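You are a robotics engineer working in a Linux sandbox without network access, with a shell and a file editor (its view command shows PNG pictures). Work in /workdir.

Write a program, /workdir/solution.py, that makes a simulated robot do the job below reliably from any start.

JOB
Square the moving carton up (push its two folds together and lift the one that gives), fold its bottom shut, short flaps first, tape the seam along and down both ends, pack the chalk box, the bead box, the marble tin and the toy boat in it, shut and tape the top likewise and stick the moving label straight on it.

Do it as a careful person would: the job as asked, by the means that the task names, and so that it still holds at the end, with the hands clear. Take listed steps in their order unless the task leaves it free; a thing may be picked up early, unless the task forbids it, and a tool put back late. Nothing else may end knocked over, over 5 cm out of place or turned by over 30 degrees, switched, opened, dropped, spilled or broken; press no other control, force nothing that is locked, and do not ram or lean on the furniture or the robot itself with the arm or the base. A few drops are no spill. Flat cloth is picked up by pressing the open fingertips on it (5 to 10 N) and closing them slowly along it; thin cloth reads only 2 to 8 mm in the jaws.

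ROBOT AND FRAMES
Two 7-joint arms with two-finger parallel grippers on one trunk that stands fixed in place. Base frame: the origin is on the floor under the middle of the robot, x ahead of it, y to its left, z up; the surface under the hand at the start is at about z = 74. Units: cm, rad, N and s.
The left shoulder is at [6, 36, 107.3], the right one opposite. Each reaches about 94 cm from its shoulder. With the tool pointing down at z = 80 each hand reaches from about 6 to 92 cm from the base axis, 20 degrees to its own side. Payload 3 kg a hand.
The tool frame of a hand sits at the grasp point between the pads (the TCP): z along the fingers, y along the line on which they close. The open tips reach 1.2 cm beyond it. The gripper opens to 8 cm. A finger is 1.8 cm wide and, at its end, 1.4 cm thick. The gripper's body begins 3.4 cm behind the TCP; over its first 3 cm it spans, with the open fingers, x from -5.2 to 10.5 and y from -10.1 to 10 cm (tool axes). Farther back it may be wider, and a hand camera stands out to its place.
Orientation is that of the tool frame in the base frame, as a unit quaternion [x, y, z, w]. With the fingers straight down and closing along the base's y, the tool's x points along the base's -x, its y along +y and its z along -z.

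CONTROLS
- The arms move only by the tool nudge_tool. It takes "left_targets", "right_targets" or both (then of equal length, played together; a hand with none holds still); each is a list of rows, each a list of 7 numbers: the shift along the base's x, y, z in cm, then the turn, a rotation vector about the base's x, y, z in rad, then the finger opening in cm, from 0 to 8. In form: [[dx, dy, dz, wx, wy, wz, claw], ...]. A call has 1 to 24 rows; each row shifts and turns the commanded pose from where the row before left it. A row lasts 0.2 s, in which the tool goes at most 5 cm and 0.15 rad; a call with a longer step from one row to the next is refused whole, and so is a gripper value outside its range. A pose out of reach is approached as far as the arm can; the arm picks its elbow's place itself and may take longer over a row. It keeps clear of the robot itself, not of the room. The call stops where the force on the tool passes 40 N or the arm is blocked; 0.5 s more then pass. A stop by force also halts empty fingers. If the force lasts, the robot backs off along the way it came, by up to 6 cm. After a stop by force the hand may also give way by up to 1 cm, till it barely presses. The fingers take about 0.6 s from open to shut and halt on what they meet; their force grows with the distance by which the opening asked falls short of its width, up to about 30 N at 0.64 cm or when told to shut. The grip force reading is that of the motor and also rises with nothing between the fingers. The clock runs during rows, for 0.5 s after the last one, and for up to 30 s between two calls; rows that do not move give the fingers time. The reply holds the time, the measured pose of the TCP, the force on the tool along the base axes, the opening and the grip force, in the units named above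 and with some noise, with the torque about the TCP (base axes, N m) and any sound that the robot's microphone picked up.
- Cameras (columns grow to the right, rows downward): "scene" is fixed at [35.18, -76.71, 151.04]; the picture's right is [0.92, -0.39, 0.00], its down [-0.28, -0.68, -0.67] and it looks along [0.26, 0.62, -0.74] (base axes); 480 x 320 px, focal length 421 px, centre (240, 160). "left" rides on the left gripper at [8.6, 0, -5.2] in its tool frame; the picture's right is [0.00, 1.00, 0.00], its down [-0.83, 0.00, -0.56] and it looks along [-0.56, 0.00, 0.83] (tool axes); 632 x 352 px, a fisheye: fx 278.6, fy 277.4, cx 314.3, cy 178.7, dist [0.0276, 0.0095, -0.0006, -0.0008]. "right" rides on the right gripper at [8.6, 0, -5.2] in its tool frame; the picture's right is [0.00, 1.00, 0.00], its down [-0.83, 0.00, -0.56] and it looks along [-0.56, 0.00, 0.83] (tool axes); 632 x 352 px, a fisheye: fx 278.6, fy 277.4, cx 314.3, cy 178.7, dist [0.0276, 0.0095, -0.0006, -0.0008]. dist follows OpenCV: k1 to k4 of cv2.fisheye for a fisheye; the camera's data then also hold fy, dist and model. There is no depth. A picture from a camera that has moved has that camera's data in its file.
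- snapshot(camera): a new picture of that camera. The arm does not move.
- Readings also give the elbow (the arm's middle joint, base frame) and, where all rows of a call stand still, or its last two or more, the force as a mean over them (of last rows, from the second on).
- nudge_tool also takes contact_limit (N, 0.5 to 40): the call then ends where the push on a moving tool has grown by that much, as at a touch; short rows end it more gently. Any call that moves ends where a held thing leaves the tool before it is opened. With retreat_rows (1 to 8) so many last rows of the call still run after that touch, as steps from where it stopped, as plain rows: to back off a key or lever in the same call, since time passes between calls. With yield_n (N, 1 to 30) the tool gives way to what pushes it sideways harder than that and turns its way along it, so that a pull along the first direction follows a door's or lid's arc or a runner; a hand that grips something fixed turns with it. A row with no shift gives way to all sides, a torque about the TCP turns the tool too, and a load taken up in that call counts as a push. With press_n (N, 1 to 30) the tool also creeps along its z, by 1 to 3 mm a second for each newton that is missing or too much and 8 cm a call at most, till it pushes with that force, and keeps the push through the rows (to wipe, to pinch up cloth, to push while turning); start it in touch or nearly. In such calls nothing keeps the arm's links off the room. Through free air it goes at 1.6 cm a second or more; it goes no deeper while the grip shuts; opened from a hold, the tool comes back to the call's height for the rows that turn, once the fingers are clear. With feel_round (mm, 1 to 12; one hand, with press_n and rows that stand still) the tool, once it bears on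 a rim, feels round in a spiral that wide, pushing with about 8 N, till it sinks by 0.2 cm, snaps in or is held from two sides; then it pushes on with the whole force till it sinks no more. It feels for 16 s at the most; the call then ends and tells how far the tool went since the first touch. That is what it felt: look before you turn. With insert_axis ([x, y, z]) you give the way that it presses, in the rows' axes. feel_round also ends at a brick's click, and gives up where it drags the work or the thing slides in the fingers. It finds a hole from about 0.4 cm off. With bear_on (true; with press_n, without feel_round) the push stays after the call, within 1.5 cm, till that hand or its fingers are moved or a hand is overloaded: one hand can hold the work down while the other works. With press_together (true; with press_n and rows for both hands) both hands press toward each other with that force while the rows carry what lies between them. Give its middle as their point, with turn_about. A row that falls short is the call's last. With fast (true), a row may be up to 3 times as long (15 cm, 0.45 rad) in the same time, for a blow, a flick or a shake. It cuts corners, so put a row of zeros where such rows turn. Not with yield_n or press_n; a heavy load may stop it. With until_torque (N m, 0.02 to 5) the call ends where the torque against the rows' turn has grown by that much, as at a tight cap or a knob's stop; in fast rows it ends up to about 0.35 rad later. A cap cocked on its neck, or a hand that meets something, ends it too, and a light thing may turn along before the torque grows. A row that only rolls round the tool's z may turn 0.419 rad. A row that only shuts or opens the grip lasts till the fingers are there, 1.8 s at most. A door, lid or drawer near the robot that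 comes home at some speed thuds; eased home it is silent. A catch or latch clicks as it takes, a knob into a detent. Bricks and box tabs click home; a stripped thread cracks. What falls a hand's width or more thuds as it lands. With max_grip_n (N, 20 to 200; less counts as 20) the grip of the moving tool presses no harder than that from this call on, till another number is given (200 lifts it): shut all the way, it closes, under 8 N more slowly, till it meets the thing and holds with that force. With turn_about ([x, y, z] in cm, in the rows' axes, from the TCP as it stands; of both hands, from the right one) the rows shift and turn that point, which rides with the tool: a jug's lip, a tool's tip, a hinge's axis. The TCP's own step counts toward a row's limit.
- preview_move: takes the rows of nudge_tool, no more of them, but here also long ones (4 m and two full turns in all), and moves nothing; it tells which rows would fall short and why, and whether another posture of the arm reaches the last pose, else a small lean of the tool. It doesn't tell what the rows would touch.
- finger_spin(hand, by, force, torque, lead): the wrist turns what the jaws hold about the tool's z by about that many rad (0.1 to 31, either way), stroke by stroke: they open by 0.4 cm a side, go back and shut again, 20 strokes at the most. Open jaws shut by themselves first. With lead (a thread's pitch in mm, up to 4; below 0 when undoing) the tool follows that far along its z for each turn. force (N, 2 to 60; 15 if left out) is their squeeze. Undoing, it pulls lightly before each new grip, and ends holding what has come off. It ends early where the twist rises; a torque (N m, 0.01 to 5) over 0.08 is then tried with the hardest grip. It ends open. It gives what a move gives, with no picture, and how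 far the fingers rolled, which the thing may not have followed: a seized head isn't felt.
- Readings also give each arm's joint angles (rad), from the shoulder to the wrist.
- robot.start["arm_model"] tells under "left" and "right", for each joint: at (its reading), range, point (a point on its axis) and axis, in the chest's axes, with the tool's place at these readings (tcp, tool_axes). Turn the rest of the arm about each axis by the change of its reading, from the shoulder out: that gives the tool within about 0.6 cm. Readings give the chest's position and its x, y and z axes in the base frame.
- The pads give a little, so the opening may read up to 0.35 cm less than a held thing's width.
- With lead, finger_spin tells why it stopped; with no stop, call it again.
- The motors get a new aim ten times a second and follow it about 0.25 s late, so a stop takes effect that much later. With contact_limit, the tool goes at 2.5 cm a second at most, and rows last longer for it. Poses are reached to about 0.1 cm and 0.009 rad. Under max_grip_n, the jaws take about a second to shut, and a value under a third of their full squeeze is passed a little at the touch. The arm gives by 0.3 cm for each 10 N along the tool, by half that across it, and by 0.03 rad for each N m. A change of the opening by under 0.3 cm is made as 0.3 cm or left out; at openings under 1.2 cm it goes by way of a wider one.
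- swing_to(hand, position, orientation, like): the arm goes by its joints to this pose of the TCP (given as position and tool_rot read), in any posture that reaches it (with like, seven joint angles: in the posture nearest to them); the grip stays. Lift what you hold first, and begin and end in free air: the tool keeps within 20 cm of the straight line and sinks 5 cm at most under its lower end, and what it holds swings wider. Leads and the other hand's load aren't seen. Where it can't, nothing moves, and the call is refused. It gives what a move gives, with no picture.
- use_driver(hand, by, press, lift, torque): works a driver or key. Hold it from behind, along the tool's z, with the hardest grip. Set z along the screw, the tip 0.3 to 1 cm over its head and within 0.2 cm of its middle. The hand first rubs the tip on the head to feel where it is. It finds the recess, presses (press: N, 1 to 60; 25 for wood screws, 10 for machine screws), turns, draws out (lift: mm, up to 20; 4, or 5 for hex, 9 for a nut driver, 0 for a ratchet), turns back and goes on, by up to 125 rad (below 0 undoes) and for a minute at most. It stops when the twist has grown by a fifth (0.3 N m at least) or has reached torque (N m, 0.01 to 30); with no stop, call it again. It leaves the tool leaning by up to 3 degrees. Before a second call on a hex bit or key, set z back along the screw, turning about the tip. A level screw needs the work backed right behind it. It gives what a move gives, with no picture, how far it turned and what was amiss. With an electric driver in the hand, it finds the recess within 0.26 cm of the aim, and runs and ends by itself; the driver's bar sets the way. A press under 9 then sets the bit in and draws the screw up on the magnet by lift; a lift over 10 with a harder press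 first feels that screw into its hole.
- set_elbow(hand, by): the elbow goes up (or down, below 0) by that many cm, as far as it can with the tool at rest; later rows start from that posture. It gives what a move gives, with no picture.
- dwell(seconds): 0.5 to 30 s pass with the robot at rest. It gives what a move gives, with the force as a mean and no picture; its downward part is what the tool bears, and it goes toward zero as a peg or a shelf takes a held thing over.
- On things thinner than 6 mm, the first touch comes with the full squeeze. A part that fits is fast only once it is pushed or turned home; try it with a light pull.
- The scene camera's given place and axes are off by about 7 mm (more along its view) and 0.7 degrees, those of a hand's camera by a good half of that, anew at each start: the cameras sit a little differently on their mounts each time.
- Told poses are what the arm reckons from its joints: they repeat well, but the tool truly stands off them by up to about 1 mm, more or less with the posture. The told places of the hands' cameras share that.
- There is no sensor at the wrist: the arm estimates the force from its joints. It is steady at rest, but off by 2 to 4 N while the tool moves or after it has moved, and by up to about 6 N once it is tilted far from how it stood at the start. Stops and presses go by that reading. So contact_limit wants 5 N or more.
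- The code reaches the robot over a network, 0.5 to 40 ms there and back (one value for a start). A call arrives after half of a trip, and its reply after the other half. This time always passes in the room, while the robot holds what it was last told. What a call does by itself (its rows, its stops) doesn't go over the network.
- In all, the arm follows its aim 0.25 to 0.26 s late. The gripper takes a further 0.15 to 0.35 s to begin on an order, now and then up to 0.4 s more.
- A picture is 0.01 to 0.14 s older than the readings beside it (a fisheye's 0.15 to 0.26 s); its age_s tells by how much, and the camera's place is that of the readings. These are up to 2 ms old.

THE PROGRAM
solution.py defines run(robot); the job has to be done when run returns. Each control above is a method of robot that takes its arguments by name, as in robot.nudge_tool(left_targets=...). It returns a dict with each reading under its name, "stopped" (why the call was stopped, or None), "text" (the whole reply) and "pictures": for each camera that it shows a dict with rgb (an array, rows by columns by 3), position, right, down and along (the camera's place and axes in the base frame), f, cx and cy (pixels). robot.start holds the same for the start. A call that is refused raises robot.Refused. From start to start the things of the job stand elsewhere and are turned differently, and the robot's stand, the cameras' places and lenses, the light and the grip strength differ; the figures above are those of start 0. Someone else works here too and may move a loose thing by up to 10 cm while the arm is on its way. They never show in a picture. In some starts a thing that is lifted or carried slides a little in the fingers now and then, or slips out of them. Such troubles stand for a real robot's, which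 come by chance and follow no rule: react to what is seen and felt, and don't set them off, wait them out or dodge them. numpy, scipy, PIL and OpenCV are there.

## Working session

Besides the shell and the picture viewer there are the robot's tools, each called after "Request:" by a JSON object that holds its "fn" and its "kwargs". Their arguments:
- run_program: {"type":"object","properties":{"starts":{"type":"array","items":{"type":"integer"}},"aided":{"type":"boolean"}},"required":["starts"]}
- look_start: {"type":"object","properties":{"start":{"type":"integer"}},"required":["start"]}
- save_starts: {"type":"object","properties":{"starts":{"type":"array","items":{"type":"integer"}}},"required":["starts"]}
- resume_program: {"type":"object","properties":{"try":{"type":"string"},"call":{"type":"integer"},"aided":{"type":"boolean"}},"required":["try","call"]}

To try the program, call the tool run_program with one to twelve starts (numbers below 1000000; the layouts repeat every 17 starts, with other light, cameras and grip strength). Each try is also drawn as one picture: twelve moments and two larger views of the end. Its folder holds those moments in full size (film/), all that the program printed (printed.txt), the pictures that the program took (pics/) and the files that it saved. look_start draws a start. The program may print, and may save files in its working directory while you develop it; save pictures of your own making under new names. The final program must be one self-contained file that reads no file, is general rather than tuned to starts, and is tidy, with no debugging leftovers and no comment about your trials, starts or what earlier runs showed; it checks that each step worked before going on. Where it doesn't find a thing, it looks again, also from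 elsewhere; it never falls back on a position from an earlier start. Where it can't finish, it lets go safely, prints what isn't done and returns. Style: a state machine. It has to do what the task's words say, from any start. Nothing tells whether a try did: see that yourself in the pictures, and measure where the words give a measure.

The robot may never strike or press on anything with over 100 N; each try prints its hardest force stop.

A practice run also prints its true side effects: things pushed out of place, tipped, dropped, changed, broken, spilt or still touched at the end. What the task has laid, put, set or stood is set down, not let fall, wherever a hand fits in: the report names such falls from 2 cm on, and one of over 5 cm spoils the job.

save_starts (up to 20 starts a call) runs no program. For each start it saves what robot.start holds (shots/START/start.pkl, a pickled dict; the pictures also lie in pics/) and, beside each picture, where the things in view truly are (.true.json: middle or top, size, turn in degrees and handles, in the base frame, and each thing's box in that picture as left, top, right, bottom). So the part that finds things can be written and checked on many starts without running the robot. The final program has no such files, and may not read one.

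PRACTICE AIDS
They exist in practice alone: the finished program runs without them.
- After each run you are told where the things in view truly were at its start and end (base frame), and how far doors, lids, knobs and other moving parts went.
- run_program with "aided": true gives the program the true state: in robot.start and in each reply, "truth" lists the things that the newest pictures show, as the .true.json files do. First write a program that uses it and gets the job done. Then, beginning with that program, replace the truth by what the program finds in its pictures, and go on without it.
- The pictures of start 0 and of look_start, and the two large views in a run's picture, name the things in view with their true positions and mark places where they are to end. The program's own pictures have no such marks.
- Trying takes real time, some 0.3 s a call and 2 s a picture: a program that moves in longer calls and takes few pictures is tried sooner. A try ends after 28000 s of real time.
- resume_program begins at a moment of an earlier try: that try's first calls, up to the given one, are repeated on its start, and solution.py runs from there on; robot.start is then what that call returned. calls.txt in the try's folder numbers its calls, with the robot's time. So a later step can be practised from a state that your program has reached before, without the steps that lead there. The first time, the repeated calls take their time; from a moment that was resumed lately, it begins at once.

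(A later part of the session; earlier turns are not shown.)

View /workdir/tmp/m.png

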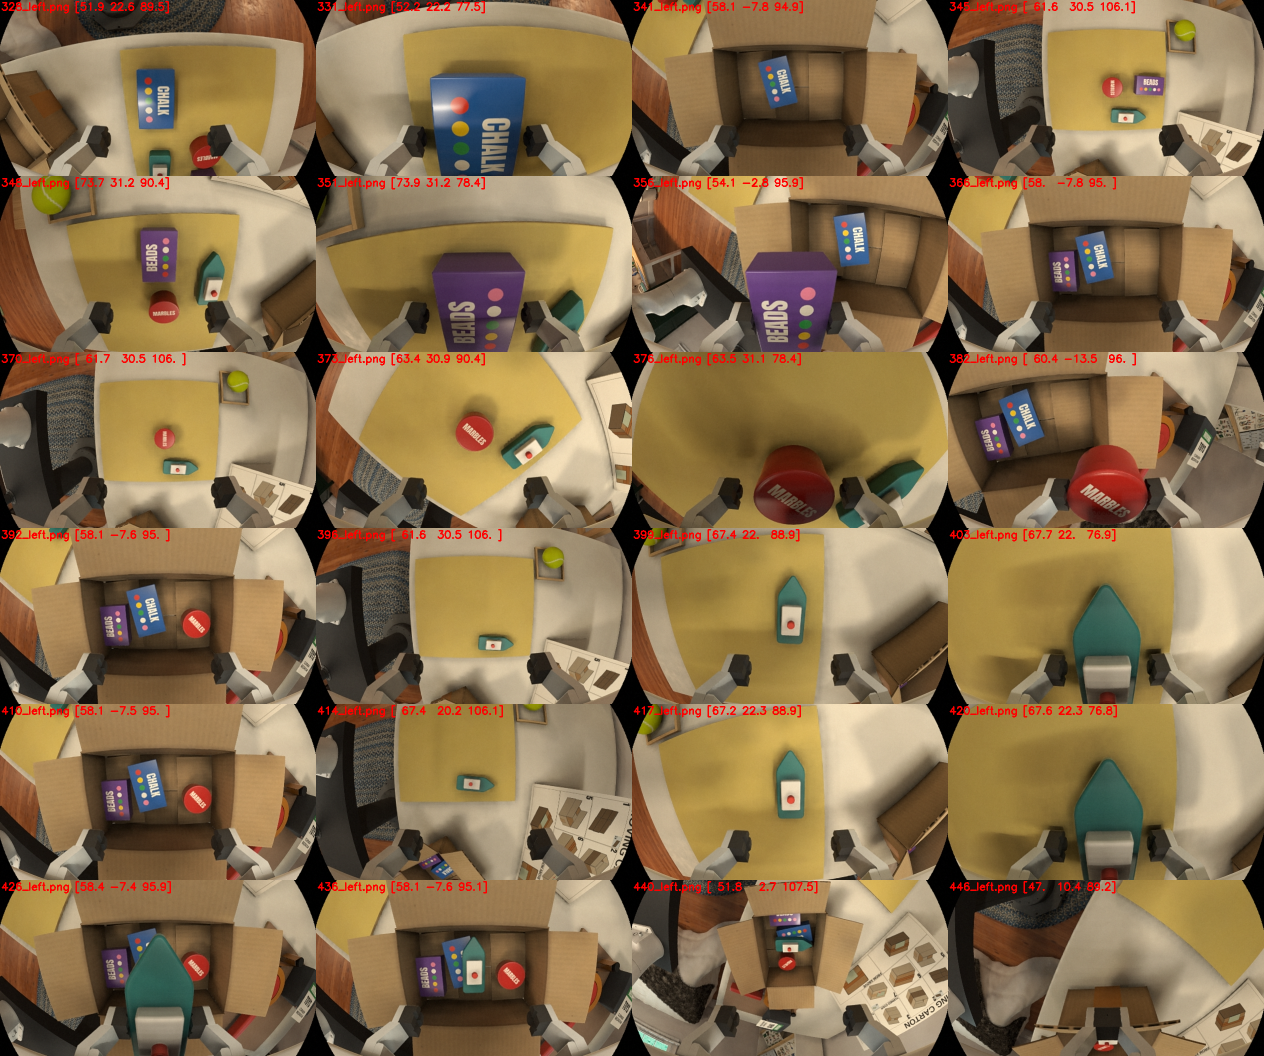

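```bash
cd /workdir && cat dev/main.py dev/mk.py dev/exp.py src/z_dev.py dev/ed.py dev/final.py; cat dev/lib.py; ls dev tmp/*.py | head -100
```

```text
RENAME={'find_toy':'take_toy'}
def run(robot):
    import base64
    job=Job(robot); state='survey'
    for t in robot.start.get('truth') or []: TRUTH[t['name']]=dict(t,n=0)
    if CHECK:
        ck=pickle.loads(base64.b64decode(CHECK)); state=ck['state']; NCALL[0]=ck['n']; TRUTH.update(ck['truth'])
        un=lambda v:Place(*v[1:]) if isinstance(v,tuple) and len(v)==4 and isinstance(v[0],str) and v[0]=='Place' else {k:un(x) for k,x in v.items()} if isinstance(v,dict) else v
        job.__dict__.update(un(ck['job'])); job.visits=Counter(job.visits); job.arms.load,job.arms.lost=ck.get('load',(None,None)); job.toys=[t for t in TOYS if t.name in ck.get('toys',[t.name])]; state=RENAME.get(state,state); job.arms.aim,job.arms.claw=ck['aim'],ck['claw']; [job.eyes.cameras[h].__dict__.update(ck['cams'][h]) for h in HANDS]; job.eyes.__dict__.update(un(ck['eyes']))
    else: pickle.dump(robot.start,open('start.pkl','wb'))
    pk=lambda v:('Place',v.x,v.y,v.yaw) if isinstance(v,Place) else {k:pk(x) for k,x in v.items() if k not in('arms','eyes','toys')} if isinstance(v,dict) else v
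    while state:
        STATE[0]=state; log('==',state,NCALL[0],'%.0fs'%job.arms.readings['t'])
        pickle.dump(dict(toys=[t.name for t in job.toys],state=state,n=NCALL[0],truth=TRUTH,job=pk(job.__dict__),cams={h:c.__dict__ for h,c in job.eyes.cameras.items()},eyes=pk({k:v for k,v in job.eyes.__dict__.items() if k not in('cameras','first','fits','newest')}),aim=job.arms.aim,load=(job.arms.load,job.arms.lost),claw=job.arms.claw),open('ck_%03d_%s.pkl'%(NCALL[0],state),'wb'))
        if state==STOP or not hasattr(job,state): break
        try: state=job.step(state) if hasattr(job,'step') else getattr(job,state)()
        except Exception: log(traceback.format_exc()[-900:]); break
#!/usr/bin/env python3
# mk.py [stop=STATE] [from=RUN:STATE[:k]] [extra files]
import sys,glob,base64,os,py_compile
os.chdir('/workdir'); o=dict(a.split('=') for a in sys.argv[1:] if '=' in a); extra=[a for a in sys.argv[1:] if '=' not in a]
ck=''
if 'from' in o:
    r,st,*k=o['from'].split(':'); d=glob.glob('runs/%s*'%r)[0]; f=sorted(glob.glob(d+'/ck_*_%s.pkl'%st),key=lambda f:int(os.path.basename(f).split('_')[1]))[int(k[0]) if k else -1]
    ck=base64.b64encode(open(f,'rb').read()).decode(); print('resume',os.path.basename(d),int(os.path.basename(f).split('_')[1]))
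src=''.join(open(f).read() for f in sorted(glob.glob('src/[a-y]_*.py'))+['src/z_dev.py']+extra+['dev/main.py'])
open('solution.py','w').write(src+'\nSTOP=%r\nCHECK=%r\n'%(o.get('stop'),ck)); py_compile.compile('solution.py',doraise=True)
#!/usr/bin/env python3
# exp.py FILE : all sources + dev logging + a file with its own run()
import sys,glob,os,py_compile
os.chdir('/workdir')
open('solution.py','w').write(''.join(open(f).read() for f in sorted(glob.glob('src/[a-y]_*.py'))+['src/z_dev.py',sys.argv[1]])); py_compile.compile('solution.py',doraise=True)
# ---- dev only
import pickle, json, time, traceback
np.set_printoptions(precision=1, suppress=True, linewidth=220)
_log=open('log.txt','w')
def log(*a): _log.write(' '.join(str(x) for x in a)+'\n'); _log.flush()
TRUTH={}; NCALL=[0]; QUIET=[False]
def _f(v): return '['+' '.join('%.1f'%x for x in v)+']'
_call=Arms.call
def _logged(self,name,**kw):
    try: rep=_call(self,name,**kw)
    except Exception as e: log('REFUSED',name,e); raise
    NCALL[0]+=1
    if name=='snapshot':
        for t in rep.get('truth') or []: TRUTH[t['name']]=dict(t,n=NCALL[0])
        return rep
    if name=='preview_move':
        if 'short' in rep['text']: log('#%d preview'%NCALL[0],rep['text'][:220])
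        return rep
    hs=[h for h in HANDS if h+'_targets' in kw or kw.get('hand')==h]
    ex=[l for l in rep['text'].split('\n') if not l.startswith(('t:','left_','right_','chest','left joints','right joints','stops so far'))]
    if not QUIET[0] or ex and not ex[0].startswith('heard'):
        log('#%d %.0fs%s'%(NCALL[0],rep['t'],' sw' if name=='swing_to' else ''),*['%s%s F%s o%.1f q%s'%(h[0].upper(),_f(self.pose(h)[0]),_f(self.force(h)),self.opening(h),'['+' '.join('%.2f'%x for x in self.joints(h))+']') for h in hs],' | '.join(ex)[:200])
    return rep
Arms.call=_logged
import sys
def _pic(self,cam,_o=Arms.picture):
    pic=_o(self,cam); tr=self.readings.get('truth'); name='%03d_%s_%s'%(NCALL[0],STATE[0],cam[0])
    pickle.dump({'pic':pic,'truth':tr,'state':{k:v for k,v in self.readings.items() if k.startswith(('left','right','t'))and k!='truth'}},open(name+'.pkl','wb')); cv2.imwrite(name+'.png',pic['rgb'][:,:,::-1]); return pic
Arms.picture=_pic; STATE=['']
def tell(*keys):
    for n,t in TRUTH.items():
        if any(k in n for k in keys) and t['n']>=NCALL[0]-1: log('   T',n,{k:v for k,v in t.items() if k in('centre','top','yaw','tilt','now','handles')})
def angles():
    c=TRUTH.get('moving carton'); i=TRUTH.get('moving carton inside'); new=lambda t:t and t['n']>=NCALL[0]-1
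    log('   A',' '.join('%s=%.0f'%(''.join(w[0] for w in n.split()[2:]),t['now']) for n,t in sorted(TRUTH.items()) if 'now' in t and new(t) and abs(t['now'])>1.5), new(c) and (c['centre'],c['yaw'],c['tilt']), new(i) and i['top'])
def _settle(fits,*a,_o=settle,**k):
    r=_o(fits,*a,**k); log('   fit',*['%s %.2f'%(_f(f.values),f.agreement) for f in fits]); return r
settle=_settle
def _wrapeyes(name):
    o=getattr(Eyes,name)
    def w(self,*a,**k):
        try: return o(self,*a,**k)
        finally: angles()
    setattr(Eyes,name,w)
for _n in ('calibrate','lying','box','confirm'): _wrapeyes(_n)
def _gih(self,_o=Eyes.gun_in_hand,**k):
    r=_o(self,**k); t=TRUTH.get('red tape gun')
    if t and t['n']>=NCALL[0]-1:
        g=compose(self.arms.pose(RIGHT),r); log('   gun err centre',_f(g[0]+g[1]@vec(5,1.67,0)-t['centre']),'handle',_f(g[0]+g[1]@vec(-4.4,0,0)-t['handles'][0]))
    return r
Eyes.gun_in_hand=_gih
def _gun(self,*a,_o=Eyes.gun):
    r=_o(self,*a); log('   gun centre',_f(r(5,1.67)),'%.1f'%r.yaw); tell('gun'); return r
Eyes.gun=_gun
def _toy(self,toy,*a,_o=Eyes.toy):
    r=_o(self,toy,*a); log('   toy',r and _f(r.values)); tell(toy.name); return r
Eyes.toy=_toy
def _pack(self,_o=Job.pack_toy):
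    try: return _o(self)
    finally: tell('chalk','bead','tin','boat'); angles()
Job.pack_toy=_pack
def _look(self,*a,_o=Eyes.look):
    r=_o(self,*a)
    if 'label' in STATE[0]: tell('moving label')
    return r
Eyes.look=_look

def print(*a,_p=print): _p(*a); log('!!',*a)

def _conf(self,what,*a,_o=Eyes.confirm):
    log('   confirm',what,_f(a[3]))
    try: return _o(self,what,*a)
    finally:
        if 'carton' not in what: tell(what)
Eyes.confirm=_conf

def _conft(self,toy,*a,_o=Eyes.confirm_toy):
    try: return _o(self,toy,*a)
    finally: tell(toy.name)
Eyes.confirm_toy=_conft
def sub(f,a,b,n=1):
    f='/workdir/src/'+f+'.py'; s=open(f).read(); assert s.count(a)>=1,(f,a); open(f,'w').write(s.replace(a,b) if n==0 else s.replace(a,b,n))
def cut(f,a,b,new):
    f='/workdir/src/'+f+'.py'; s=open(f).read(); i=s.index(a); j=s.index(b,i) if b else len(s); open(f,'w').write(s[:i]+new+s[j:])
def add(f,new):
    open('/workdir/src/'+f+'.py','a').write(new)
#!/usr/bin/env python3
import glob,os,py_compile
os.chdir('/workdir')
src=''.join(open(f).read() for f in sorted(glob.glob('src/[a-y]_*.py')))
open('solution.py','w').write(src+'''

def run(robot):
    job, state = Job(robot), "survey"
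    while state:
        state = job.step(state)
'''); py_compile.compile('solution.py',doraise=True)
import glob,sys,os,pickle,json
exec(''.join(open(f).read() for f in sorted(glob.glob('/workdir/src/[a-y]_*.py'))))
np.set_printoptions(precision=1, suppress=True, linewidth=220)
def best(hand,poses):
    q=postures(hand,poses[0])
    if not len(q): return -9,None,None
    r,e=follow(hand,q,poses); i=np.argmax(r); return r[i],q[i],e[i]
def rd(f): return pickle.load(open(f,'rb'))
def cams(): return {h:Camera() for h in HANDS}
def view(f,C):
    d=rd(f); n=os.path.basename(f)[:-4]; h=LEFT if (n[-1]=='l' or n[0]=='l') else RIGHT; st=d['state']
    at=lambda h:(np.array(st[h+'_position']),Rotation.from_quat(st[h+'_tool_rot']).as_matrix(),st[h+'_opening']); v=View(C[h],d['pic'],at(h),at(OTHER[h])); v.truth={t['name']:t for t in d['truth'] or []}; v.state=st; v.file=f; v.hand=h; v.raw=d['pic']['rgb']
    return v
def draw(v,fits,k=1):
    im=(v.raw*(.55+.45*v.free[...,None])).astype(np.uint8); im=cv2.resize(im,None,fx=k,fy=k,interpolation=cv2.INTER_CUBIC)
    for f in fits:
        for vv,index,shares,pix,nor,w in f.pairs:
            if vv is v:
                m=v.project(on_slabs(f.shape(*f.values),index,shares)); ok=(np.linalg.norm(m-pix,axis=1)<2.1)&(w>.25)
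                for p,o in zip(m,ok): cv2.circle(im,tuple(int((x+.5)*k*16-8) for x in p),12,(0,255,0) if o else (255,0,0),-1,cv2.LINE_AA,4)
    return im
def layout(s):
    """all that is known of a layout at its start"""
    T={}
    fs=[f for k in range(s%17,400,17) for f in glob.glob('/workdir/shots/%d/pics/*.true.json'%k)]
    for f in fs:
        for t in json.load(open(f))['things']: T[t['name']]=t
    for k in range(s%17,400,17):
        for f in glob.glob('/workdir/runs/*_start%d/[lr][12].pkl'%k)+glob.glob('/workdir/runs/*_start%d/00?_survey*.pkl'%k):
            try:
                for t in rd(f)['truth'] or []: T.setdefault(t['name'],t)
            except Exception: pass
    return T
def show(ims,cols=2,scale=1):
    ims=[cv2.resize(i,None,fx=scale,fy=scale,interpolation=cv2.INTER_AREA if scale<1 else cv2.INTER_CUBIC) for i in ims]
    H=max(i.shape[0] for i in ims); W=max(i.shape[1] for i in ims); out=np.zeros((-(-len(ims)//cols)*H,cols*W,3),np.uint8)
    for k,i in enumerate(ims): out[k//cols*H:k//cols*H+i.shape[0],k%cols*W:k%cols*W+i.shape[1]]=i if i.ndim==3 else i[...,None]
    cv2.imwrite('/workdir/tmp/m.png',out[...,::-1])
def start_of(f): return int(f.split('_start')[1].split('/')[0])
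def runviews(d,pat='*'):
    """views of a run with the cameras as calibrated there"""
    d=glob.glob('/workdir/runs/%s*'%d)[0]; ck=rd(sorted(glob.glob(d+'/ck_*.pkl'))[-1]); C=cams()
    for h in HANDS: C[h].__dict__.update(ck['cams'][h])
    return [view(f,C) for f in sorted(glob.glob(d+'/[0-9]*_%s.pkl'%pat))]
def ortho(v,P,z,ar,br,res=20):
    A,B=np.meshgrid(np.arange(ar[0],ar[1],1/res),np.arange(br[1],br[0],-1/res))
    im=v.sample(v.raw,v.project(P(0,0,z)+A[...,None]*P.a+B[...,None]*P.b)).copy(); ov=im.copy()
    for a in range(int(np.ceil(ar[0])),int(ar[1])+1):
        x=int((a-ar[0])*res); cv2.line(ov,(x,0),(x,9999),(0,255,255),1)
        if a%2==0: cv2.putText(im,str(a),(x+1,10),0,.35,(0,0,255),1); cv2.putText(ov,str(a),(x+1,10),0,.35,(0,0,255),1)
    for b in range(int(np.ceil(br[0])),int(br[1])+1):
        y=int((br[1]-b)*res); cv2.line(ov,(0,y),(9999,y),(0,255,255),1)
        if b%2==0: cv2.putText(im,str(b),(1,y-1),0,.35,(0,0,255),1); cv2.putText(ov,str(b),(1,y-1),0,.35,(0,0,255),1)
    return cv2.addWeighted(im,.8,ov,.2,0)
def job(run,state,k=0):
    ck=rd(sorted(glob.glob('runs/%s/ck_*_%s.pkl'%(run,state)))[k]); un=lambda v:Place(*v[1:]) if isinstance(v,tuple) and len(v)==4 and isinstance(v[0],str) else {k:un(x) for k,x in v.items()} if isinstance(v,dict) else v
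    j=Job.__new__(Job); j.__dict__.update(un(ck['job'])); j.boards=un(ck['eyes'])['boards']; j.ck=ck; return j
num=lambda f:int(os.path.basename(f).split('_')[0 if os.path.basename(f)[0].isdigit() else 1])
def visits(run,state):
    """(job after the state, views taken in it) for each visit of a state"""
    d='/workdir/runs/'+run; cks=sorted(glob.glob(d+'/ck_*.pkl'),key=lambda f:(num(f),os.path.getmtime(f))); C=cams()
    for h in HANDS: C[h].__dict__.update(rd(cks[-1])['cams'][h])
    un=lambda v:Place(*v[1:]) if isinstance(v,tuple) and len(v)==4 and isinstance(v[0],str) else {k:un(x) for k,x in v.items()} if isinstance(v,dict) else v
    for a,b in zip(cks,cks[1:]+[None]):
        if a.endswith('_%s.pkl'%state):
            ck=rd(b or a); j=Job.__new__(Job); j.__dict__.update(un(ck['job'])); j.boards=un(ck['eyes'])['boards']; j.ck=ck
            j.before=un(rd(a)['job'])
            yield j,[view(f,C) for f in sorted(glob.glob(d+'/[0-9]*_%s_?.pkl'%state),key=num) if num(a)<num(f)<=(num(b) if b else 1e9)]
tmp/c.py
tmp/e.py
tmp/e1.py
tmp/feas.py
tmp/flap.py
tmp/g.py
tmp/lay.py
tmp/r.py
tmp/sol_069.py
tmp/solution_084.py
tmp/solution_088.py
tmp/solution_095.py
tmp/t.py
tmp/t1.py
tmp/t10.py
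tmp/t11.py
tmp/t12.py
tmp/t13.py
tmp/t14.py
tmp/t15.py
tmp/t16.py
tmp/t17.py
tmp/t2.py
tmp/t20.py
tmp/t21.py
tmp/t22.py
tmp/t23.py
tmp/t24.py
tmp/t25.py
tmp/t26.py
tmp/t27.py
tmp/t28.py
tmp/t29.py
tmp/t3.py
tmp/t30.py
tmp/t31.py
tmp/t32.py
tmp/t33.py
tmp/t4.py
tmp/t40.py
tmp/t41.py
tmp/t42.py
tmp/t43.py
tmp/t5.py
tmp/t6.py
tmp/t7.py
tmp/t8.py
tmp/t9.py
tmp/tp.py
tmp/v.py
tmp/x.py
tmp/x1.py
tmp/x_hold.py

dev:
aided.py
base.py
boxerr.py
clear.py
confirms.py
e1.py
e2.py
ed.py
ends.py
exp.py
fin.py
final.py
g.py
lab2.py
lay.py
lg.sh
lib.py
main.py
mk.py
mk.sh
mont.py
moved.py
names.py
nip.sh
nipshow.py
r3.py
r4.py
r5.py
r6.py
reach.py
reach1.py
reach2.py
reach3.py
reach4.py
seg.sh
strips.py
sum.sh
t1.py
tools.py
verify.py
x_down.py
x_ends.py
x_fold.py
x_nip.py
x_open.py
```

```bash
cd /workdir && sed -n 150,562p src/p_job.py
```

```text
        arms.enter({hand: [raised(turned[hand], farther)] for hand in HANDS})
        self.fold = self.eyes.calibrate().moved(a=-18.5)
        return "place_flat"

    def place_flat(self):
        """Slides the flat carton to where a finger fits beside each fold; it may have to push the toys' board aside."""
        arms, flat, (low, high) = self.arms, self.fold.moved(a=18.5), self.eyes.lane()
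        goal = Place(self.eyes.front() + 5, low + 18.5 + np.clip((high - low - 37) / 2, FINGER_ROOM, 5), -90)
        swing, way = np.clip(wrap(goal.yaw - flat.yaw), -90, 90), [flat]
        if abs(swing) > 8:
            turning = Place(goal.x, max(goal.y, low + 23), flat.yaw)
            way += [turning.moved(yaw=angle) for angle in steps(0, swing, 8)]
        if high - goal.y - 18.5 < FINGER_ROOM + 0.5:
            way += [goal, goal.moved(a=-FINGER_ROOM - 0.8)]
        line = [place.moved(yaw=swing - np.clip(swing, -40, 40)) for place in way + [goal]]
        way = together([self.over_flat(place, 0.65) for place in line])
        arms.enter({hand: [raised(way[hand][0], 14 * UP), *way[hand]] for hand in HANDS})
        arms.move(together([self.over_flat(line[0], 2)]))
        arms.move(together([self.over_flat(line[0], 0.65)]), step=0.3)
        arms.move({hand: way[hand][1:] for hand in HANDS}, step=2, angle=0.1, hold=1)
        arms.move(together([self.over_flat(line[-1], 10)]))
        self.fold = goal.moved(a=-18.5)
        return "check_flat"

    def check_flat(self):
        arms, eyes = self.arms, self.eyes
        arms.enter({hand: [pose] for hand, pose in self.over_flat(self.fold.moved(a=18.5), 24, 19).items()})
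        self.fold, self.shear = eyes.lying(HANDS, self.fold)
        fold, (low, high), front = self.fold, eyes.lane(), eyes.front()
        x = max(front + 7.5, 58)
        y = max(low + 17.5, min(-4, high - np.interp(x, [58, 64], [25, 18])))
        self.work = Place(x, y, bearing(vec(x, y, 0) - SHOULDER) + 95 - (x - 55) * 0.15)
        if self.shear > 31:
            return "stand_up"
        if min(high - fold.y, fold.y - 37 - low) > 2 and abs(fold.yaw + 90) < 6 and abs(fold(18.5)[0] - front - 5) < 3:
            return "open_up"
        return "place_flat"

    def open_up(self):
        """Pushes the two folds together, so that the right one rises, and takes it on till the walls are past square.

        The left hand has to lean away from the rising wall; the carton slides right so that it stays off the toys.
        """
        arms, start = self.arms, self.fold
        aside, ahead = max(0, 13.5 - (self.eyes.lane()[1] - start.y)), max(0, 54 - start.x)
        body = np.array([[-4.3, 0, -5.2], [-4.3, 0, -8.7]])

        def poses(angle, squeeze, lower=0.0, share=0.0):
            at = start.moved(aside * share * np.interp(angle, [30, 55], [0, 1]), ahead * share - 1.3)
            lean = np.clip(angle - 46, 0, 28)
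            axes, height = leaning(-at.a, lean), np.interp(angle, [10, 25], [0.25, 0.55]) + 2.3 * sin(lean)
            corners = at.local(at(0, 0, height - CARD) + body @ axes.T)
            fold = CARD * sin(angle) + max(0, *(corners[:, 0] - corners[:, 2] * cos(angle) / sin(angle)))
            right = fold + 22 + 15 * cos(angle) + CARD * sin(angle) + lower * max(0, -cos(angle))
            return (touching(at(squeeze, 0, height), axes, vec(-0.9, 0, 1.2), 5),
                    touching(at(right - squeeze, 0, max(0.4, 0.28 + 15 * sin(angle) - lower)),
                             turn(at.b, 5) @ leaning(-at.a), vec(0.9, 0, 1.2), 5))

        def play(stages, **options):
            arms.move(dict(zip(HANDS, zip(*(poses(*stage) for stage in stages)))), **options)

        def check(least):
            if min(-SIDE[hand] * arms.force(hand) @ start.a for hand in HANDS) < least:
                raise Trouble("a finger missed its fold")

        seat = self.shear if self.shear > 9 else 2
        beside, widest = poses(seat, -0.65, 3 * (seat > 2)), poses(104, 0, 2.4, 1)
        arms.enter({hand: [raised(beside[i], 14 * UP), beside[i], poses(55, 0, 2.4, 1)[i], widest[i]]
                    for i, hand in enumerate(HANDS)}, 86)
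        arms.move({hand: [raised(pose, z * UP) for z in (3, 1.5)] for hand, pose in zip(HANDS, beside)})
        if seat == 2:
            play([(2, -0.65), (2, 0)], step=0.3)
            play([(2, 1.1), (5, 1.1)], step=0.13)
            check(10)
            play([(10, 0.8), (15, 0.55), (25, 0.35), (35, 0.2), (44, 0.1),
                  (35, 0), (25, 0), (14, -0.3), (12, -0.8)], step=0.8)
            seat = 12
        play([(seat, -0.8, 3), (seat, 0.3, 3), (seat + 8, 0.3, 2.6)], step=0.4)
        play([(angle, 0.15, 2.4, np.interp(angle, [seat + 18, 52 + seat / 4], [0, 1]))
              for angle in steps(seat + 13, 75, 6)], step=0.9)
        play([(angle, 0.2, 2.4, 1) for angle in (80, 85, 90, 95, 100, 104)], step=0.6, hold=6)
        play([(angle, 0, 2.4, 1) for angle in range(100, 49, -10)] + [(44, -0.3, 2.4, 1)], step=1.5)
        self.fold = start.moved(a=0.8 * aside, b=ahead)
        arms.move({hand: [raised(arms.aim[hand], 14 * UP)] for hand in HANDS}, strict=False)
        return "check_flat"

    def pinches(self, hand):
        return self.arms.claw[hand] == 0 and 0.12 < self.arms.opening(hand) < 0.7

    def pinch(self, hands):
        self.arms.grip({hand: 0 for hand in hands})
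        if not all(map(self.pinches, hands)):
            raise Trouble("there is no flap between the fingers")

    def stand_up(self):
        """Takes the upper bottom flap and sets the carton on its top flaps."""
        arms, tube, work, shear = self.arms, self.fold, self.work, self.shear
        crease = tube(11 + 15 * cos(shear) - PINCH, -WALL / 2, CARD * 1.5 + 15 * sin(shear))
        upright = shear + 10.5                          # relieved of their weight, the walls open farther
        end = work(PINCH - 7.5 * cos(upright), -7.675 * sin(upright), self.rim - 0.1)
        swing = wrap(work.yaw + 180 - tube.yaw)

        def holding(point, pitch, yaw=0.0, back=0.0, opening=0):
            tilt = turn(UP, yaw) @ turn(tube.a, -pitch)
            return point - (5.8 + back) * tilt @ tube.b, tilt @ turn(UP, -12) @ tool(tube.b, -tube.a), opening

        pitch = np.interp(shear, [25, 42], [22, 10])
        above = vec(0, -np.clip(crease[1], 0, 7), 12)   # no nearer to the left shoulder than the elbow allows
        reach = [holding(crease + shift, pitch, 0, back, 5) for shift, back in ((above, 5), (0, 5), (0, 0))]
        lift = [holding(crease + 4 * UP, pitch + 10), holding(0.7 * crease + 0.3 * end + 9 * UP, 40),
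                holding(end + 6 * UP, 70, swing / 3), holding(end + 3 * UP, 92, swing)]
        self.box, self.shear, self.flaps = work, upright, np.zeros(4)
        arms.enter({RIGHT: [(work(-24, 6, 38), leaning(-work.a))], LEFT: reach + lift})
        arms.move({LEFT: reach[1:2]}, step=3)
        self.eyes.confirm("carton", [LEFT], lying_carton, "card", (*tube.values, shear), [2])
        arms.move({LEFT: reach[2:]}, step=3)
        self.pinch([LEFT])
        arms.move({LEFT: lift}, step=3, angle=0.12)
        arms.move({LEFT: [holding(end + 0.15 * UP, 90, swing)]}, step=1)
        self.pinch([LEFT])
        return "square"

    def find_carton(self):
        """After a mishap in standing it up, the carton may stand or lie."""
        with suppress(Trouble):
            self.see_box(HANDS, [(-24, 0), (0,)] * 2, (50, 90))
            return "square"
        return "check_flat"

    def square(self):
        """Holds both long flaps, shears the walls past square and back, and bends these flaps outward."""
        arms, hold, free = self.arms, {hand: PINCH for hand in HANDS}, [h for h in HANDS if not self.pinches(h)]
        nearer = np.clip(np.linalg.norm((self.work() - SHOULDER * MIRROR[LEFT])[:2]) - 67, 0, 7)

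        def pinching(hand, box, shear, bend=0.0, opening=0):
            side = SIDE[hand]
            crease = box(side * (hold[hand] - 7.5 * cos(shear)), -side * 7.675 * sin(shear), self.rim - 0.1)
            tilt = turn(box.a, side * bend)
            return crease + 5.8 * tilt @ UP, tilt @ leaning(side * box.a, 12), opening

        def both(stages):
            return {hand: [pinching(hand, self.work.moved(a=nearer * bend / 55), shear, bend) for shear, bend in stages]
                    for hand in HANDS}

        arms.enter({hand: [raised(pinching(hand, self.box, self.shear, 0, 5), 12 * UP + 6 * SIDE[hand] * self.box.a),
                           *both([(70, 0), (90, 55)])[hand]] for hand in free})
        guesses = [(*self.box.values, self.shear + more, *self.flaps) for more in (0, 5)]
        box, shear, _ = self.eyes.box(free, True, guesses)
        if LEFT not in free:
            hold[LEFT] = box.local(arms.pose(LEFT)[0])[0] + 7.5 * cos(shear)
        take = {hand: pinching(hand, box, shear, -self.flaps[1 + SIDE[hand]], 5) for hand in free}
        arms.move({hand: [raised(take[hand], 6 * UP + 1.2 * SIDE[hand] * box.a), take[hand]] for hand in free}, step=3)
        self.pinch(free)
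        past = 136 + (shear > 70) * (90 - shear) / 3 if shear < 90 else 50
        arms.move(both([(s, 0) for s in [*steps(shear, past, 8), past, past, *steps(past, 90, 8)]]), step=2)
        arms.move(both([(90, bend) for bend in (15, 30, 45, 55, 55, 40, 20)]), strict=False)
        arms.grip({hand: 5 for hand in HANDS})
        self.box, self.shear, self.flaps = self.work.moved(a=nearer * 20 / 55), 90, vec(-24, 0, -24, 0)
        arms.move({hand: [withdrawn(arms.aim[hand], 5), self.over_box(hand)] for hand in HANDS}, strict=False)
        return "check_open"

    def check_open(self):
        """Looks how the upper flaps stand, and picks the step that they call for."""
        self.see_box(HANDS, [(-24 if self.bottom_up else -65, 0, *FOLDED)] * 4)
        long, short = self.flaps[::2], self.flaps[1::2]
        if self.bottom_up and max(self.flaps) < 20 and abs(self.shear - 90) > 2 + 2 * self.visits["square"]:
            return "square"
        self.done(SQUARING)
        leeway = 2 if self.visits["fold_long"] or self.visits["spread"] > 2 else 4.5
        if min(short) > -20 and not self.box.near(self.work, leeway, 10) and self.visits["put_back"] < 3:
            return "put_back"
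        if self.toys and not self.bottom_up:
            return "spread" if max(self.flaps) > -40 else "take_toy"
        if min(short) < 30:
            return "spread" if max(long) > 10 else "fold_short"
        return "fold_long"

    def crease(self, flap, along=0.0, height=0.0):
        """A point on a flap's crease, and the way outward from there."""
        half, way = FLAPS[flap]
        outward = heading(self.box.yaw + way)
        return self.box(along, 0, self.rim + height) + half * outward, outward

    def fold_short(self):
        arms, flap = self.arms, {LEFT: 3, RIGHT: 1}

        def at(angle, out=0.0, up=0.0):
            poses, reach = {}, np.interp(angle, [0, 130], [6.3, 5])
            for hand in HANDS:
                crease, outward = self.crease(flap[hand], 0, up - 0.1)
                poses[hand] = folding(crease + out * outward, outward, angle, reach)
            return poses

        first = min(0, *self.flaps[1::2]) - 3
        fold = [at(angle) for angle in [*steps(first, 130, 9), 130, *steps(130, 70, 15)]]
        arms.enter(together([at(first, 2, 7), *fold]))
        arms.move(together([at(first, 2, 3)]))
        self.confirm_box(HANDS)
        arms.move(together([at(first, 2), *fold]), step=1.5)
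        arms.move(together([at(70, 5, 10)]))
        self.flaps[1::2] = FOLDED[1]
        return "check_open"

    def clamp(self, height, roll):
        arms, self.stage = self.arms, vec(*self.box.values, height, roll)
        near = together([clamping(self.stage, *apart) for apart in ((-2.5, 16), (-3, 3), (-0.8, 0))])
        arms.enter(near)
        arms.move({hand: near[hand][1:2] for hand in HANDS})
        self.confirm_box(HANDS)
        arms.move({hand: near[hand][2:] for hand in HANDS}, hold=2)
        free = arms.force(LEFT) - arms.force(RIGHT)
        for self.squeeze in (0.35, 0.5, 0.65, 0.8):
            arms.move(together([clamping(self.stage, self.squeeze)]), step=0.15, hold=2)
            if (arms.force(LEFT) - arms.force(RIGHT) - free) @ self.box.a / 2 > 11:
                return
        raise Trouble("the carton is not between the hands")

    def carry(self, place, height, roll=180):
        """Moves the clamped carton in small steps, which keep the hands equally far apart."""
        first, self.stage = self.stage, vec(*place.values, height, roll)
        way = np.linspace(first, self.stage, int(max(np.abs(self.stage - first) / (1.2, 1.2, 2.5, 1.2, 4))) + 2)
        self.arms.move(together([clamping(stage, self.squeeze) for stage in way[1:]]))

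    def put_back(self):
        """Returns a carton that has been moved to the place where the arms can tape it."""
        self.clamp(CLAMPED[self.bottom_up], 180)
        self.carry(self.box, CLAMPED[self.bottom_up] + 3)
        return "set_down"

    def set_down(self):
        """With the left elbow up, its wrist stays clear of the joints' ends on the way down."""
        arms, self.box = self.arms, self.work
        arms.call("set_elbow", hand=LEFT, by=20)
        for lift in (3, 0.8):
            self.carry(self.box, CLAMPED[self.bottom_up] + lift)
        arms.move(together([clamping(self.stage, squeeze, -0.8) for squeeze in (self.squeeze, -0.5)]), step=0.2)
        arms.move(together([clamping(self.stage, *apart) for apart in ((-3, 2), (-6, 19))]), strict=False)
        return "check_open"

    def straddling(self, height, aside=0.0):
        """The left hand's pose with a finger on each long flap."""
        box = self.box
        return touching(box(8, aside, self.rim + CARD + height), leaning(box.a, 25), vec(0.9, 0, 1.2), 8)

    def fold_long(self):
        """The right hand holds the short flaps till the first long flap covers them; the left ends up holding all."""
        arms, box = self.arms, self.box
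        flap = {LEFT: 2, RIGHT: 0}
        first = {hand: min(0, self.flaps[flap[hand]]) - 3 for hand in HANDS}

        def at(hand, angle):
            return folding(*self.crease(flap[hand], 6.5 * SIDE[hand]), angle,
                           np.interp(angle, [0, 60, 100], [6.9, 6, 5.6]), np.interp(angle, [0, 60], [0, 28]))

        def beside(hand, height):
            return raised(at(hand, first[hand]), height * UP - 2 * SIDE[hand] * box.b)

        def holding(height):
            covered = self.flaps[flap[RIGHT]] > 10
            return beside(RIGHT, height) if covered else (box(0, 4.3, self.rim + 1.2 + height), leaning(box.b), 8)

        arms.enter({LEFT: [beside(LEFT, 7), at(LEFT, 0), at(LEFT, 92)], RIGHT: [holding(14), at(RIGHT, 92)]})
        arms.move({LEFT: [beside(LEFT, 3)], RIGHT: [holding(5)]})
        self.confirm_box(HANDS)
        arms.move({LEFT: [beside(LEFT, 0)], RIGHT: [holding(-0.5)]}, step=1.2)
        arms.move({LEFT: [at(LEFT, angle) for angle in steps(first[LEFT], 65, 9)]}, step=1.2)
        arms.move({RIGHT: [raised(arms.aim[RIGHT], 4 * UP + 1.5 * box.b), raised(holding(10), 4 * box.b),
                           beside(RIGHT, 8), beside(RIGHT, 0)]}, step=3)
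        arms.move({LEFT: [at(LEFT, angle) for angle in steps(65, 94, 9)]}, step=1.2)
        arms.move({RIGHT: [at(RIGHT, angle) for angle in steps(first[RIGHT], 94, 9)]}, step=1.2, hold=2)
        arms.move({LEFT: [raised(arms.aim[LEFT], 4 * UP - 2 * box.b),
                          raised(arms.aim[LEFT], 13 * UP - 4 * box.b + 8 * box.a)]}, step=2.5)
        return "hold_shut"

    def hold_shut(self):
        arms, self.flaps, self.taped = self.arms, vec(*SHUT), False
        arms.enter({LEFT: [self.straddling(13, -1.5), self.straddling(0)]}, TABLE + self.rim + 9)
        arms.move({LEFT: [self.straddling(7.5, -1.5)]})
        arms.move({LEFT: [self.straddling(3, -1.5), self.straddling(1)]}, step=1)
        arms.move({LEFT: [self.straddling(-0.4)]}, step=0.3, hold=1)
        self.holding_down = arms.pose(LEFT)[0]
        arms.move({RIGHT: [raised(arms.aim[RIGHT], 3 * UP), raised(arms.aim[RIGHT], 12 * UP - 6 * self.box.a)]},
                  strict=False)
        if not self.see_box([RIGHT], [(-24, 90), (90,)] * 2, leeway=3) or min(self.flaps) < 60:
            raise Trouble("the flaps are not held shut")
        return "take_gun"

    def take_gun(self):
        arms, eyes = self.arms, self.eyes
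        if arms.load:
            return "return_gun"

        def grip(place, height=0.0):
            return (*compose(place.pose(eyes.gun_height(place) + height), GUN_GRIP), 7)

        gun = self.gun or Place(eyes.boards["brown"].x - 5, eyes.boards["brown"].y + 5, 0)
        if arms.lost is not None:
            gun = Place(*arms.lost[:2], gun.yaw)
        arms.enter({RIGHT: [grip(gun, 24), grip(gun)]})
        gun = eyes.gun(gun, 26)
        arms.enter({RIGHT: [grip(gun, 24), grip(gun)]})
        posture = arms.joints(RIGHT)
        arms.move({RIGHT: [withdrawn(grip(gun), 9)]})
        gun = eyes.gun(gun, 20)
        arms.move({RIGHT: [withdrawn(grip(gun), 9), withdrawn(grip(gun), 5)]})
        arms.move({RIGHT: [grip(gun)]}, step=0.5, contact_limit=12)
        eyes.confirm("tape gun", [RIGHT], partial(level, GUN, eyes.gun_height(gun)), "red", gun.values)
        arms.grip({RIGHT: 0}, hold=3)
        if not 1.6 < arms.opening(RIGHT) < 2.8:
            raise Trouble("the tape gun's handle is not between the fingers")
        self.held = eyes.gun_in_hand(lying=True)
        self.gun = gun if arms.lost is None else self.gun
        arms.load, arms.lost = RIGHT, None
        arms.move({RIGHT: [grip(gun, height)[:2] for height in (1, 4)]}, step=3)
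        arms.glide(RIGHT, [grip(gun, height)[:2] for height in (13, 24)], posture)
        return "return_gun" if self.taped else "aim_gun"

    def rolling(self, a, z, tilt):
        """The right hand's pose with the roller over the seam, parallel to the end walls, and the handle tilted."""
        box = self.box
        axes = turn(UP, self.shear - 90) @ turn(box.b, tilt) @ np.column_stack([-UP, -box.a, box.b])
        return compose((box(a, 0, self.rim + CARD + z) - axes @ ROLLER, axes), inverse(self.held))

    def seam_postures(self):
        """The right arm's postures before the first wall and where the roller comes down on the top."""
        lead, rest = (dense([self.rolling(*stage) for stage in stages], 2.5, 0.1) for stages in (
            [*BEFORE_WALL, *((-12.3, *stage) for stage in UP_WALL), *OVER_EDGE],
            [*((a, 1, tilt) for a, tilt in ALONG_SEAM), *ROUND_EDGE, (12.3, -TAB, 77), (12.4, -TAB, 30)]))
        path = joint_path(RIGHT, lead + rest)
        if path is None:
            raise Trouble("the right arm cannot follow the seam")
        return path[0], path[len(lead) - 1]

    def aim_gun(self):
        """Any stop of the right hand on its way to the gun has made the left one give way, so that bears down anew."""
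        self.arms.move({LEFT: [raised(self.arms.aim[LEFT], self.holding_down - self.arms.pose(LEFT)[0])]}, step=0.3)
        self.arms.route(RIGHT, self.seam_postures()[0], max(92, TABLE + self.rim + 4.3), GUN_POINTS)
        self.held = self.eyes.gun_in_hand()
        self.arms.move({RIGHT: [self.rolling(*stage) for stage in BEFORE_WALL[1:]]}, step=3, hold=3)
        return "tape"

    def tape(self):
        """One strip up the first end, along the seam and down the other end, while the left hand holds the carton.

        Once the tape has stuck there is no way back, so a move that ends early does not end the strip.
        """
        arms, box, posture, self.taped = self.arms, self.box, self.seam_postures()[1], True

        def roll(stages, step=2.0):
            arms.move({RIGHT: [self.rolling(*stage) for stage in stages]}, step, 0.08, 2, False)

        def pressing(b, height):
            return touching(box(6, b, self.rim + CARD + height), leaning(-box.b, 28), vec(0.9, 0, 1.2), 6)

        a = BEFORE_WALL[-1][0] + arms.feel(RIGHT, box.a, 5.2, 2.25) + 0.15
        roll([(a, *stage) for stage in UP_WALL], 0.6)
        arms.glide(RIGHT, [self.rolling(*stage) for stage in OVER_EDGE], posture)
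        z = 2 - arms.feel(RIGHT, -UP, 8.5, 2)
        roll([(a, z, tilt) for a, tilt in ALONG_SEAM[:2]], 1)
        arms.move({LEFT: [self.straddling(4), raised(self.straddling(4), 4 * box.a - 5 * box.b),
                          raised(pressing(-11, 3), 2 * box.a)]})
        roll([(a, z, tilt) for a, tilt in ALONG_SEAM[2:]], 1)
        roll(ROUND_EDGE)
        arms.move({LEFT: [pressing(-6.7, 2), pressing(-6.7, 1)]}, strict=False)
        free = [arms.force(LEFT)]
        arms.move({LEFT: [pressing(-6.7, -0.6)]}, step=0.3, hold=2, strict=False)
        arms.feel(LEFT, -UP, 7, 0.5, free)
        a, free = ROUND_EDGE[-1][0], [arms.force(RIGHT)]
        for most, z in ((2, -2.4), (0.75, -3.4), (0.5, -TAB)):
            a -= arms.feel(RIGHT, -box.a, 4, most, free)
            roll([(a, z, 77)], 0.6)
        roll([(a + 0.4, -TAB, tilt) for tilt in (60, 45, 35, 28)])
        roll([(a + 4, -TAB, 28)], 1.5)
        arms.move({LEFT: [pressing(-8, 4), raised(pressing(-20, 10), 14 * box.a)],
                   RIGHT: [self.rolling(a + 4, z, 28) for z in (-TAB, 8)]}, strict=False)
        arms.move({RIGHT: [self.rolling(0, 9, 10)]}, strict=False)
        return "return_gun"

    def return_gun(self):
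        arms = self.arms

        def above(height):
            return compose(self.gun.pose(self.eyes.gun_height(self.gun) + height), inverse(self.held))

        arms.enter({RIGHT: [above(22), above(0)]}, TABLE + self.rim + 4, GUN_POINTS)
        posture = arms.joints(RIGHT)
        with suppress(Trouble):
            self.held = self.eyes.gun_in_hand()
        arms.move({RIGHT: [above(3)]}, step=3)
        arms.move({RIGHT: [above(0.05)]}, step=0.4, strict=False, contact_limit=12)
        arms.load = None
        arms.grip({RIGHT: 7})
        arms.move({RIGHT: [withdrawn(arms.aim[RIGHT], 6)]})
        arms.glide(RIGHT, [above(15), above(24)], posture)
        gun = self.eyes.gun(self.gun, 20)
        if not gun.near(self.gun, 3, 15):
            arms.lost = gun()
            raise Trouble("the tape gun is not back in its place")
        return "check_seam" if self.taped else "take_gun"

    def check_seam(self):
        """A strip that falls short gets another one over it, twice at most."""
        self.see_box(HANDS, [(42, 90), (90,)] * 2)
        bare = self.eyes.untaped(self.box, self.rim + CARD)
        if not bare:
            self.done(BOTTOM if self.bottom_up else TOP)
        else:
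            print("No tape is seen on the carton's " + " and ".join(bare))
            if min(self.flaps) < 60:
                return "check_open"
            if self.visits["tape"] < 3:
                return "hold_shut"
            self.visits.clear()
```

```bash
cd /workdir && cat dev/clear.py | head -40; cat src/b_kin.py | grep -n "def \|^[A-Z_]* =" ; sed -n '/^def best_ease/,/^def /p;/^def body_points/,/^def /p' src/b_kin.py; ls runs/095_start1037/film
```

```text
exec(open('/workdir/dev/lib.py').read())
def cloud(slabs,d=0.7):
    out=[]
    for s in slabs:
        n=[max(2,int(np.linalg.norm(e)/d)+1) for e in s[1:]]
        g=np.stack(np.meshgrid(*[np.linspace(0,1,k) for k in n]),-1).reshape(-1,3); g=g[((g==0)|(g==1)).any(1)]
        out.append(s[0]+g@s[1:])
    return np.concatenate(out)
HAND=cloud(np.concatenate([block((-3.2,3.2),(-7,7),(-10,-3.4)),block((-2.3,2.3),(-10.2,10.2),(-10,-3.4)),block((-5.2,0),(-3,3),(-7.5,-4)),block((7,9.85),(-3.5,3.5),(-7,-4.4)),block((7,11.5),(-3.5,3.5),(-9,-6.9)),block((-4.4,4.4),(-4.4,4.4),(-28,-10))]))
def fingers(o): return cloud(np.concatenate([block((-.9,.9),(s*o/2,s*(o/2+1.4)),(-1.5,1.2)) for s in(1,-1)]+[block((-1,1),(s*o/2,s*(o/2+2.6)),(-3.4,-1.5)) for s in(1,-1)]))
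def hand(pose,o=8): return pose[0]+np.r_[HAND,fingers(o)]@pose[1].T
def gap(a,b): return cKDTree(b).query(a)[0].min()
def scene(s):
    T=layout(s)
    if 'small brown play board' not in T:
        L=T['moving label']; p=Place(*L['centre'][:2],L['yaw']).moved(7.35,7.5); p=Place(*L['centre'][:2],L['yaw']).moved(-7.85,-6.9); T['small brown play board']=dict(centre=[p.x,p.y],yaw=p.yaw,size=[30,35])
    P=lambda n:Place(*T[n]['centre'][:2],T[n]['yaw'])
    e=Eyes(None); e.boards={'yellow':P('small yellow play board'),'brown':P('small brown play board')}
    for k,p in e.boards.items():
        L,W=T['small %s play board'%k]['size'][:2]
        if L<W: e.boards[k]=p.moved(yaw=90)
    low,high=e.lane(); shove=max(0,43.4-(high-low)) if high-low<43.5 else 0
    toys={n:(Place(T[n]['centre'][0],T[n]['centre'][1]+shove,T[n]['yaw']),T[n]['size']) for n in('chalk box','bead box','marble tin','toy boat')}
    g=P('red tape gun').moved(-5,-1.67)
    gun=cloud(level(np.concatenate([GUN,disc(8.4,2.67,5.5,(-2.9,2.9)),disc(19.05,-3.3,1.3,(-2.9,2.9))]),4,*g.values))
    return dict(T=T,front=e.front(),low=low,high=high,shove=shove,toys=toys,gun=gun,g=g,feeder=cloud(level(block((-5.5,5.5),(-5.5,5.5),(1,8.6)),0,*P('label feeder').values)) if 'label feeder' in T else gun,
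      toyc=np.concatenate([cloud(level(block((-L/2,L/2),(-W/2,W/2),(0,H)),1.1,*p.values)) for p,(L,W,H) in toys.values()]))
def pressing(place,height,roll):
    rolled,pitch=turn(UP,place.yaw)@turn(X,roll),np.interp(roll,[30,150],[44,-45]); c=.9*np.sign(pitch)
    return {h:touching(place(0,0,height)+rolled@vec(s*11.35,0,c),rolled@tool(vec(-s*cos(pitch),0,-sin(pitch)),-UP),vec(-c,0,1.2)) for h,s in SIDE.items()}
3:JOINT_LOW = vec(-2.86, -1.73, -2.86, 0.1, -2.86, -0.58, -3.65)
4:JOINT_HIGH = vec(2.86, 1.73, 2.86, 3.04, 2.86, 3.12, 2.08)
5:SHOULDER = vec(6, -36, 107.3)
7:MIRROR = {LEFT: vec(1, -1, 1), RIGHT: vec(1, 1, 1)}
8:HAND_POINTS = np.array([[0, 0, 1.2], [0, 10, -3.4], [0, -10, -3.4], [11, 0, -5], [0, 0, -14]])
11:def mirrored(hand, pose):
16:def about_z(q):
21:def about_y(q):
26:def forward(q):
36:def postures(hand, pose, samples=160):
58:def ease(q):
67:def follow(hand, q, poses):
85:def best_ease(hand, poses):
90:def body_points(hand, q, load=None):
97:def stops(first, last):
106:def joint_path(hand, poses, link=0.3):
def best_ease(hand, poses):
    choices = postures(hand, poses[0], 60)
    return follow(hand, choices, poses)[0].max() if len(choices) else -np.inf


def body_points(hand, q, load=None):
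def body_points(hand, q, load=None):
    tcp, axes, elbow, wrist, _ = forward(q)
    points = (HAND_POINTS if load is None else np.r_[HAND_POINTS, load]) * MIRROR[hand]
    points = tcp[..., None, :] + np.einsum("...ij,nj->...ni", axes, points)
    return np.concatenate([points, np.stack([elbow, (elbow + wrist) / 2, wrist], -2)], -2) * MIRROR[hand]


def stops(first, last):
00_0s.png
01_25s.png
02_49s.png
03_75s.png
04_100s.png
05_127s.png
06_173s.png
07_217s.png
08_270s.png
09_339s.png
10_422s.png
11_521s.png
```

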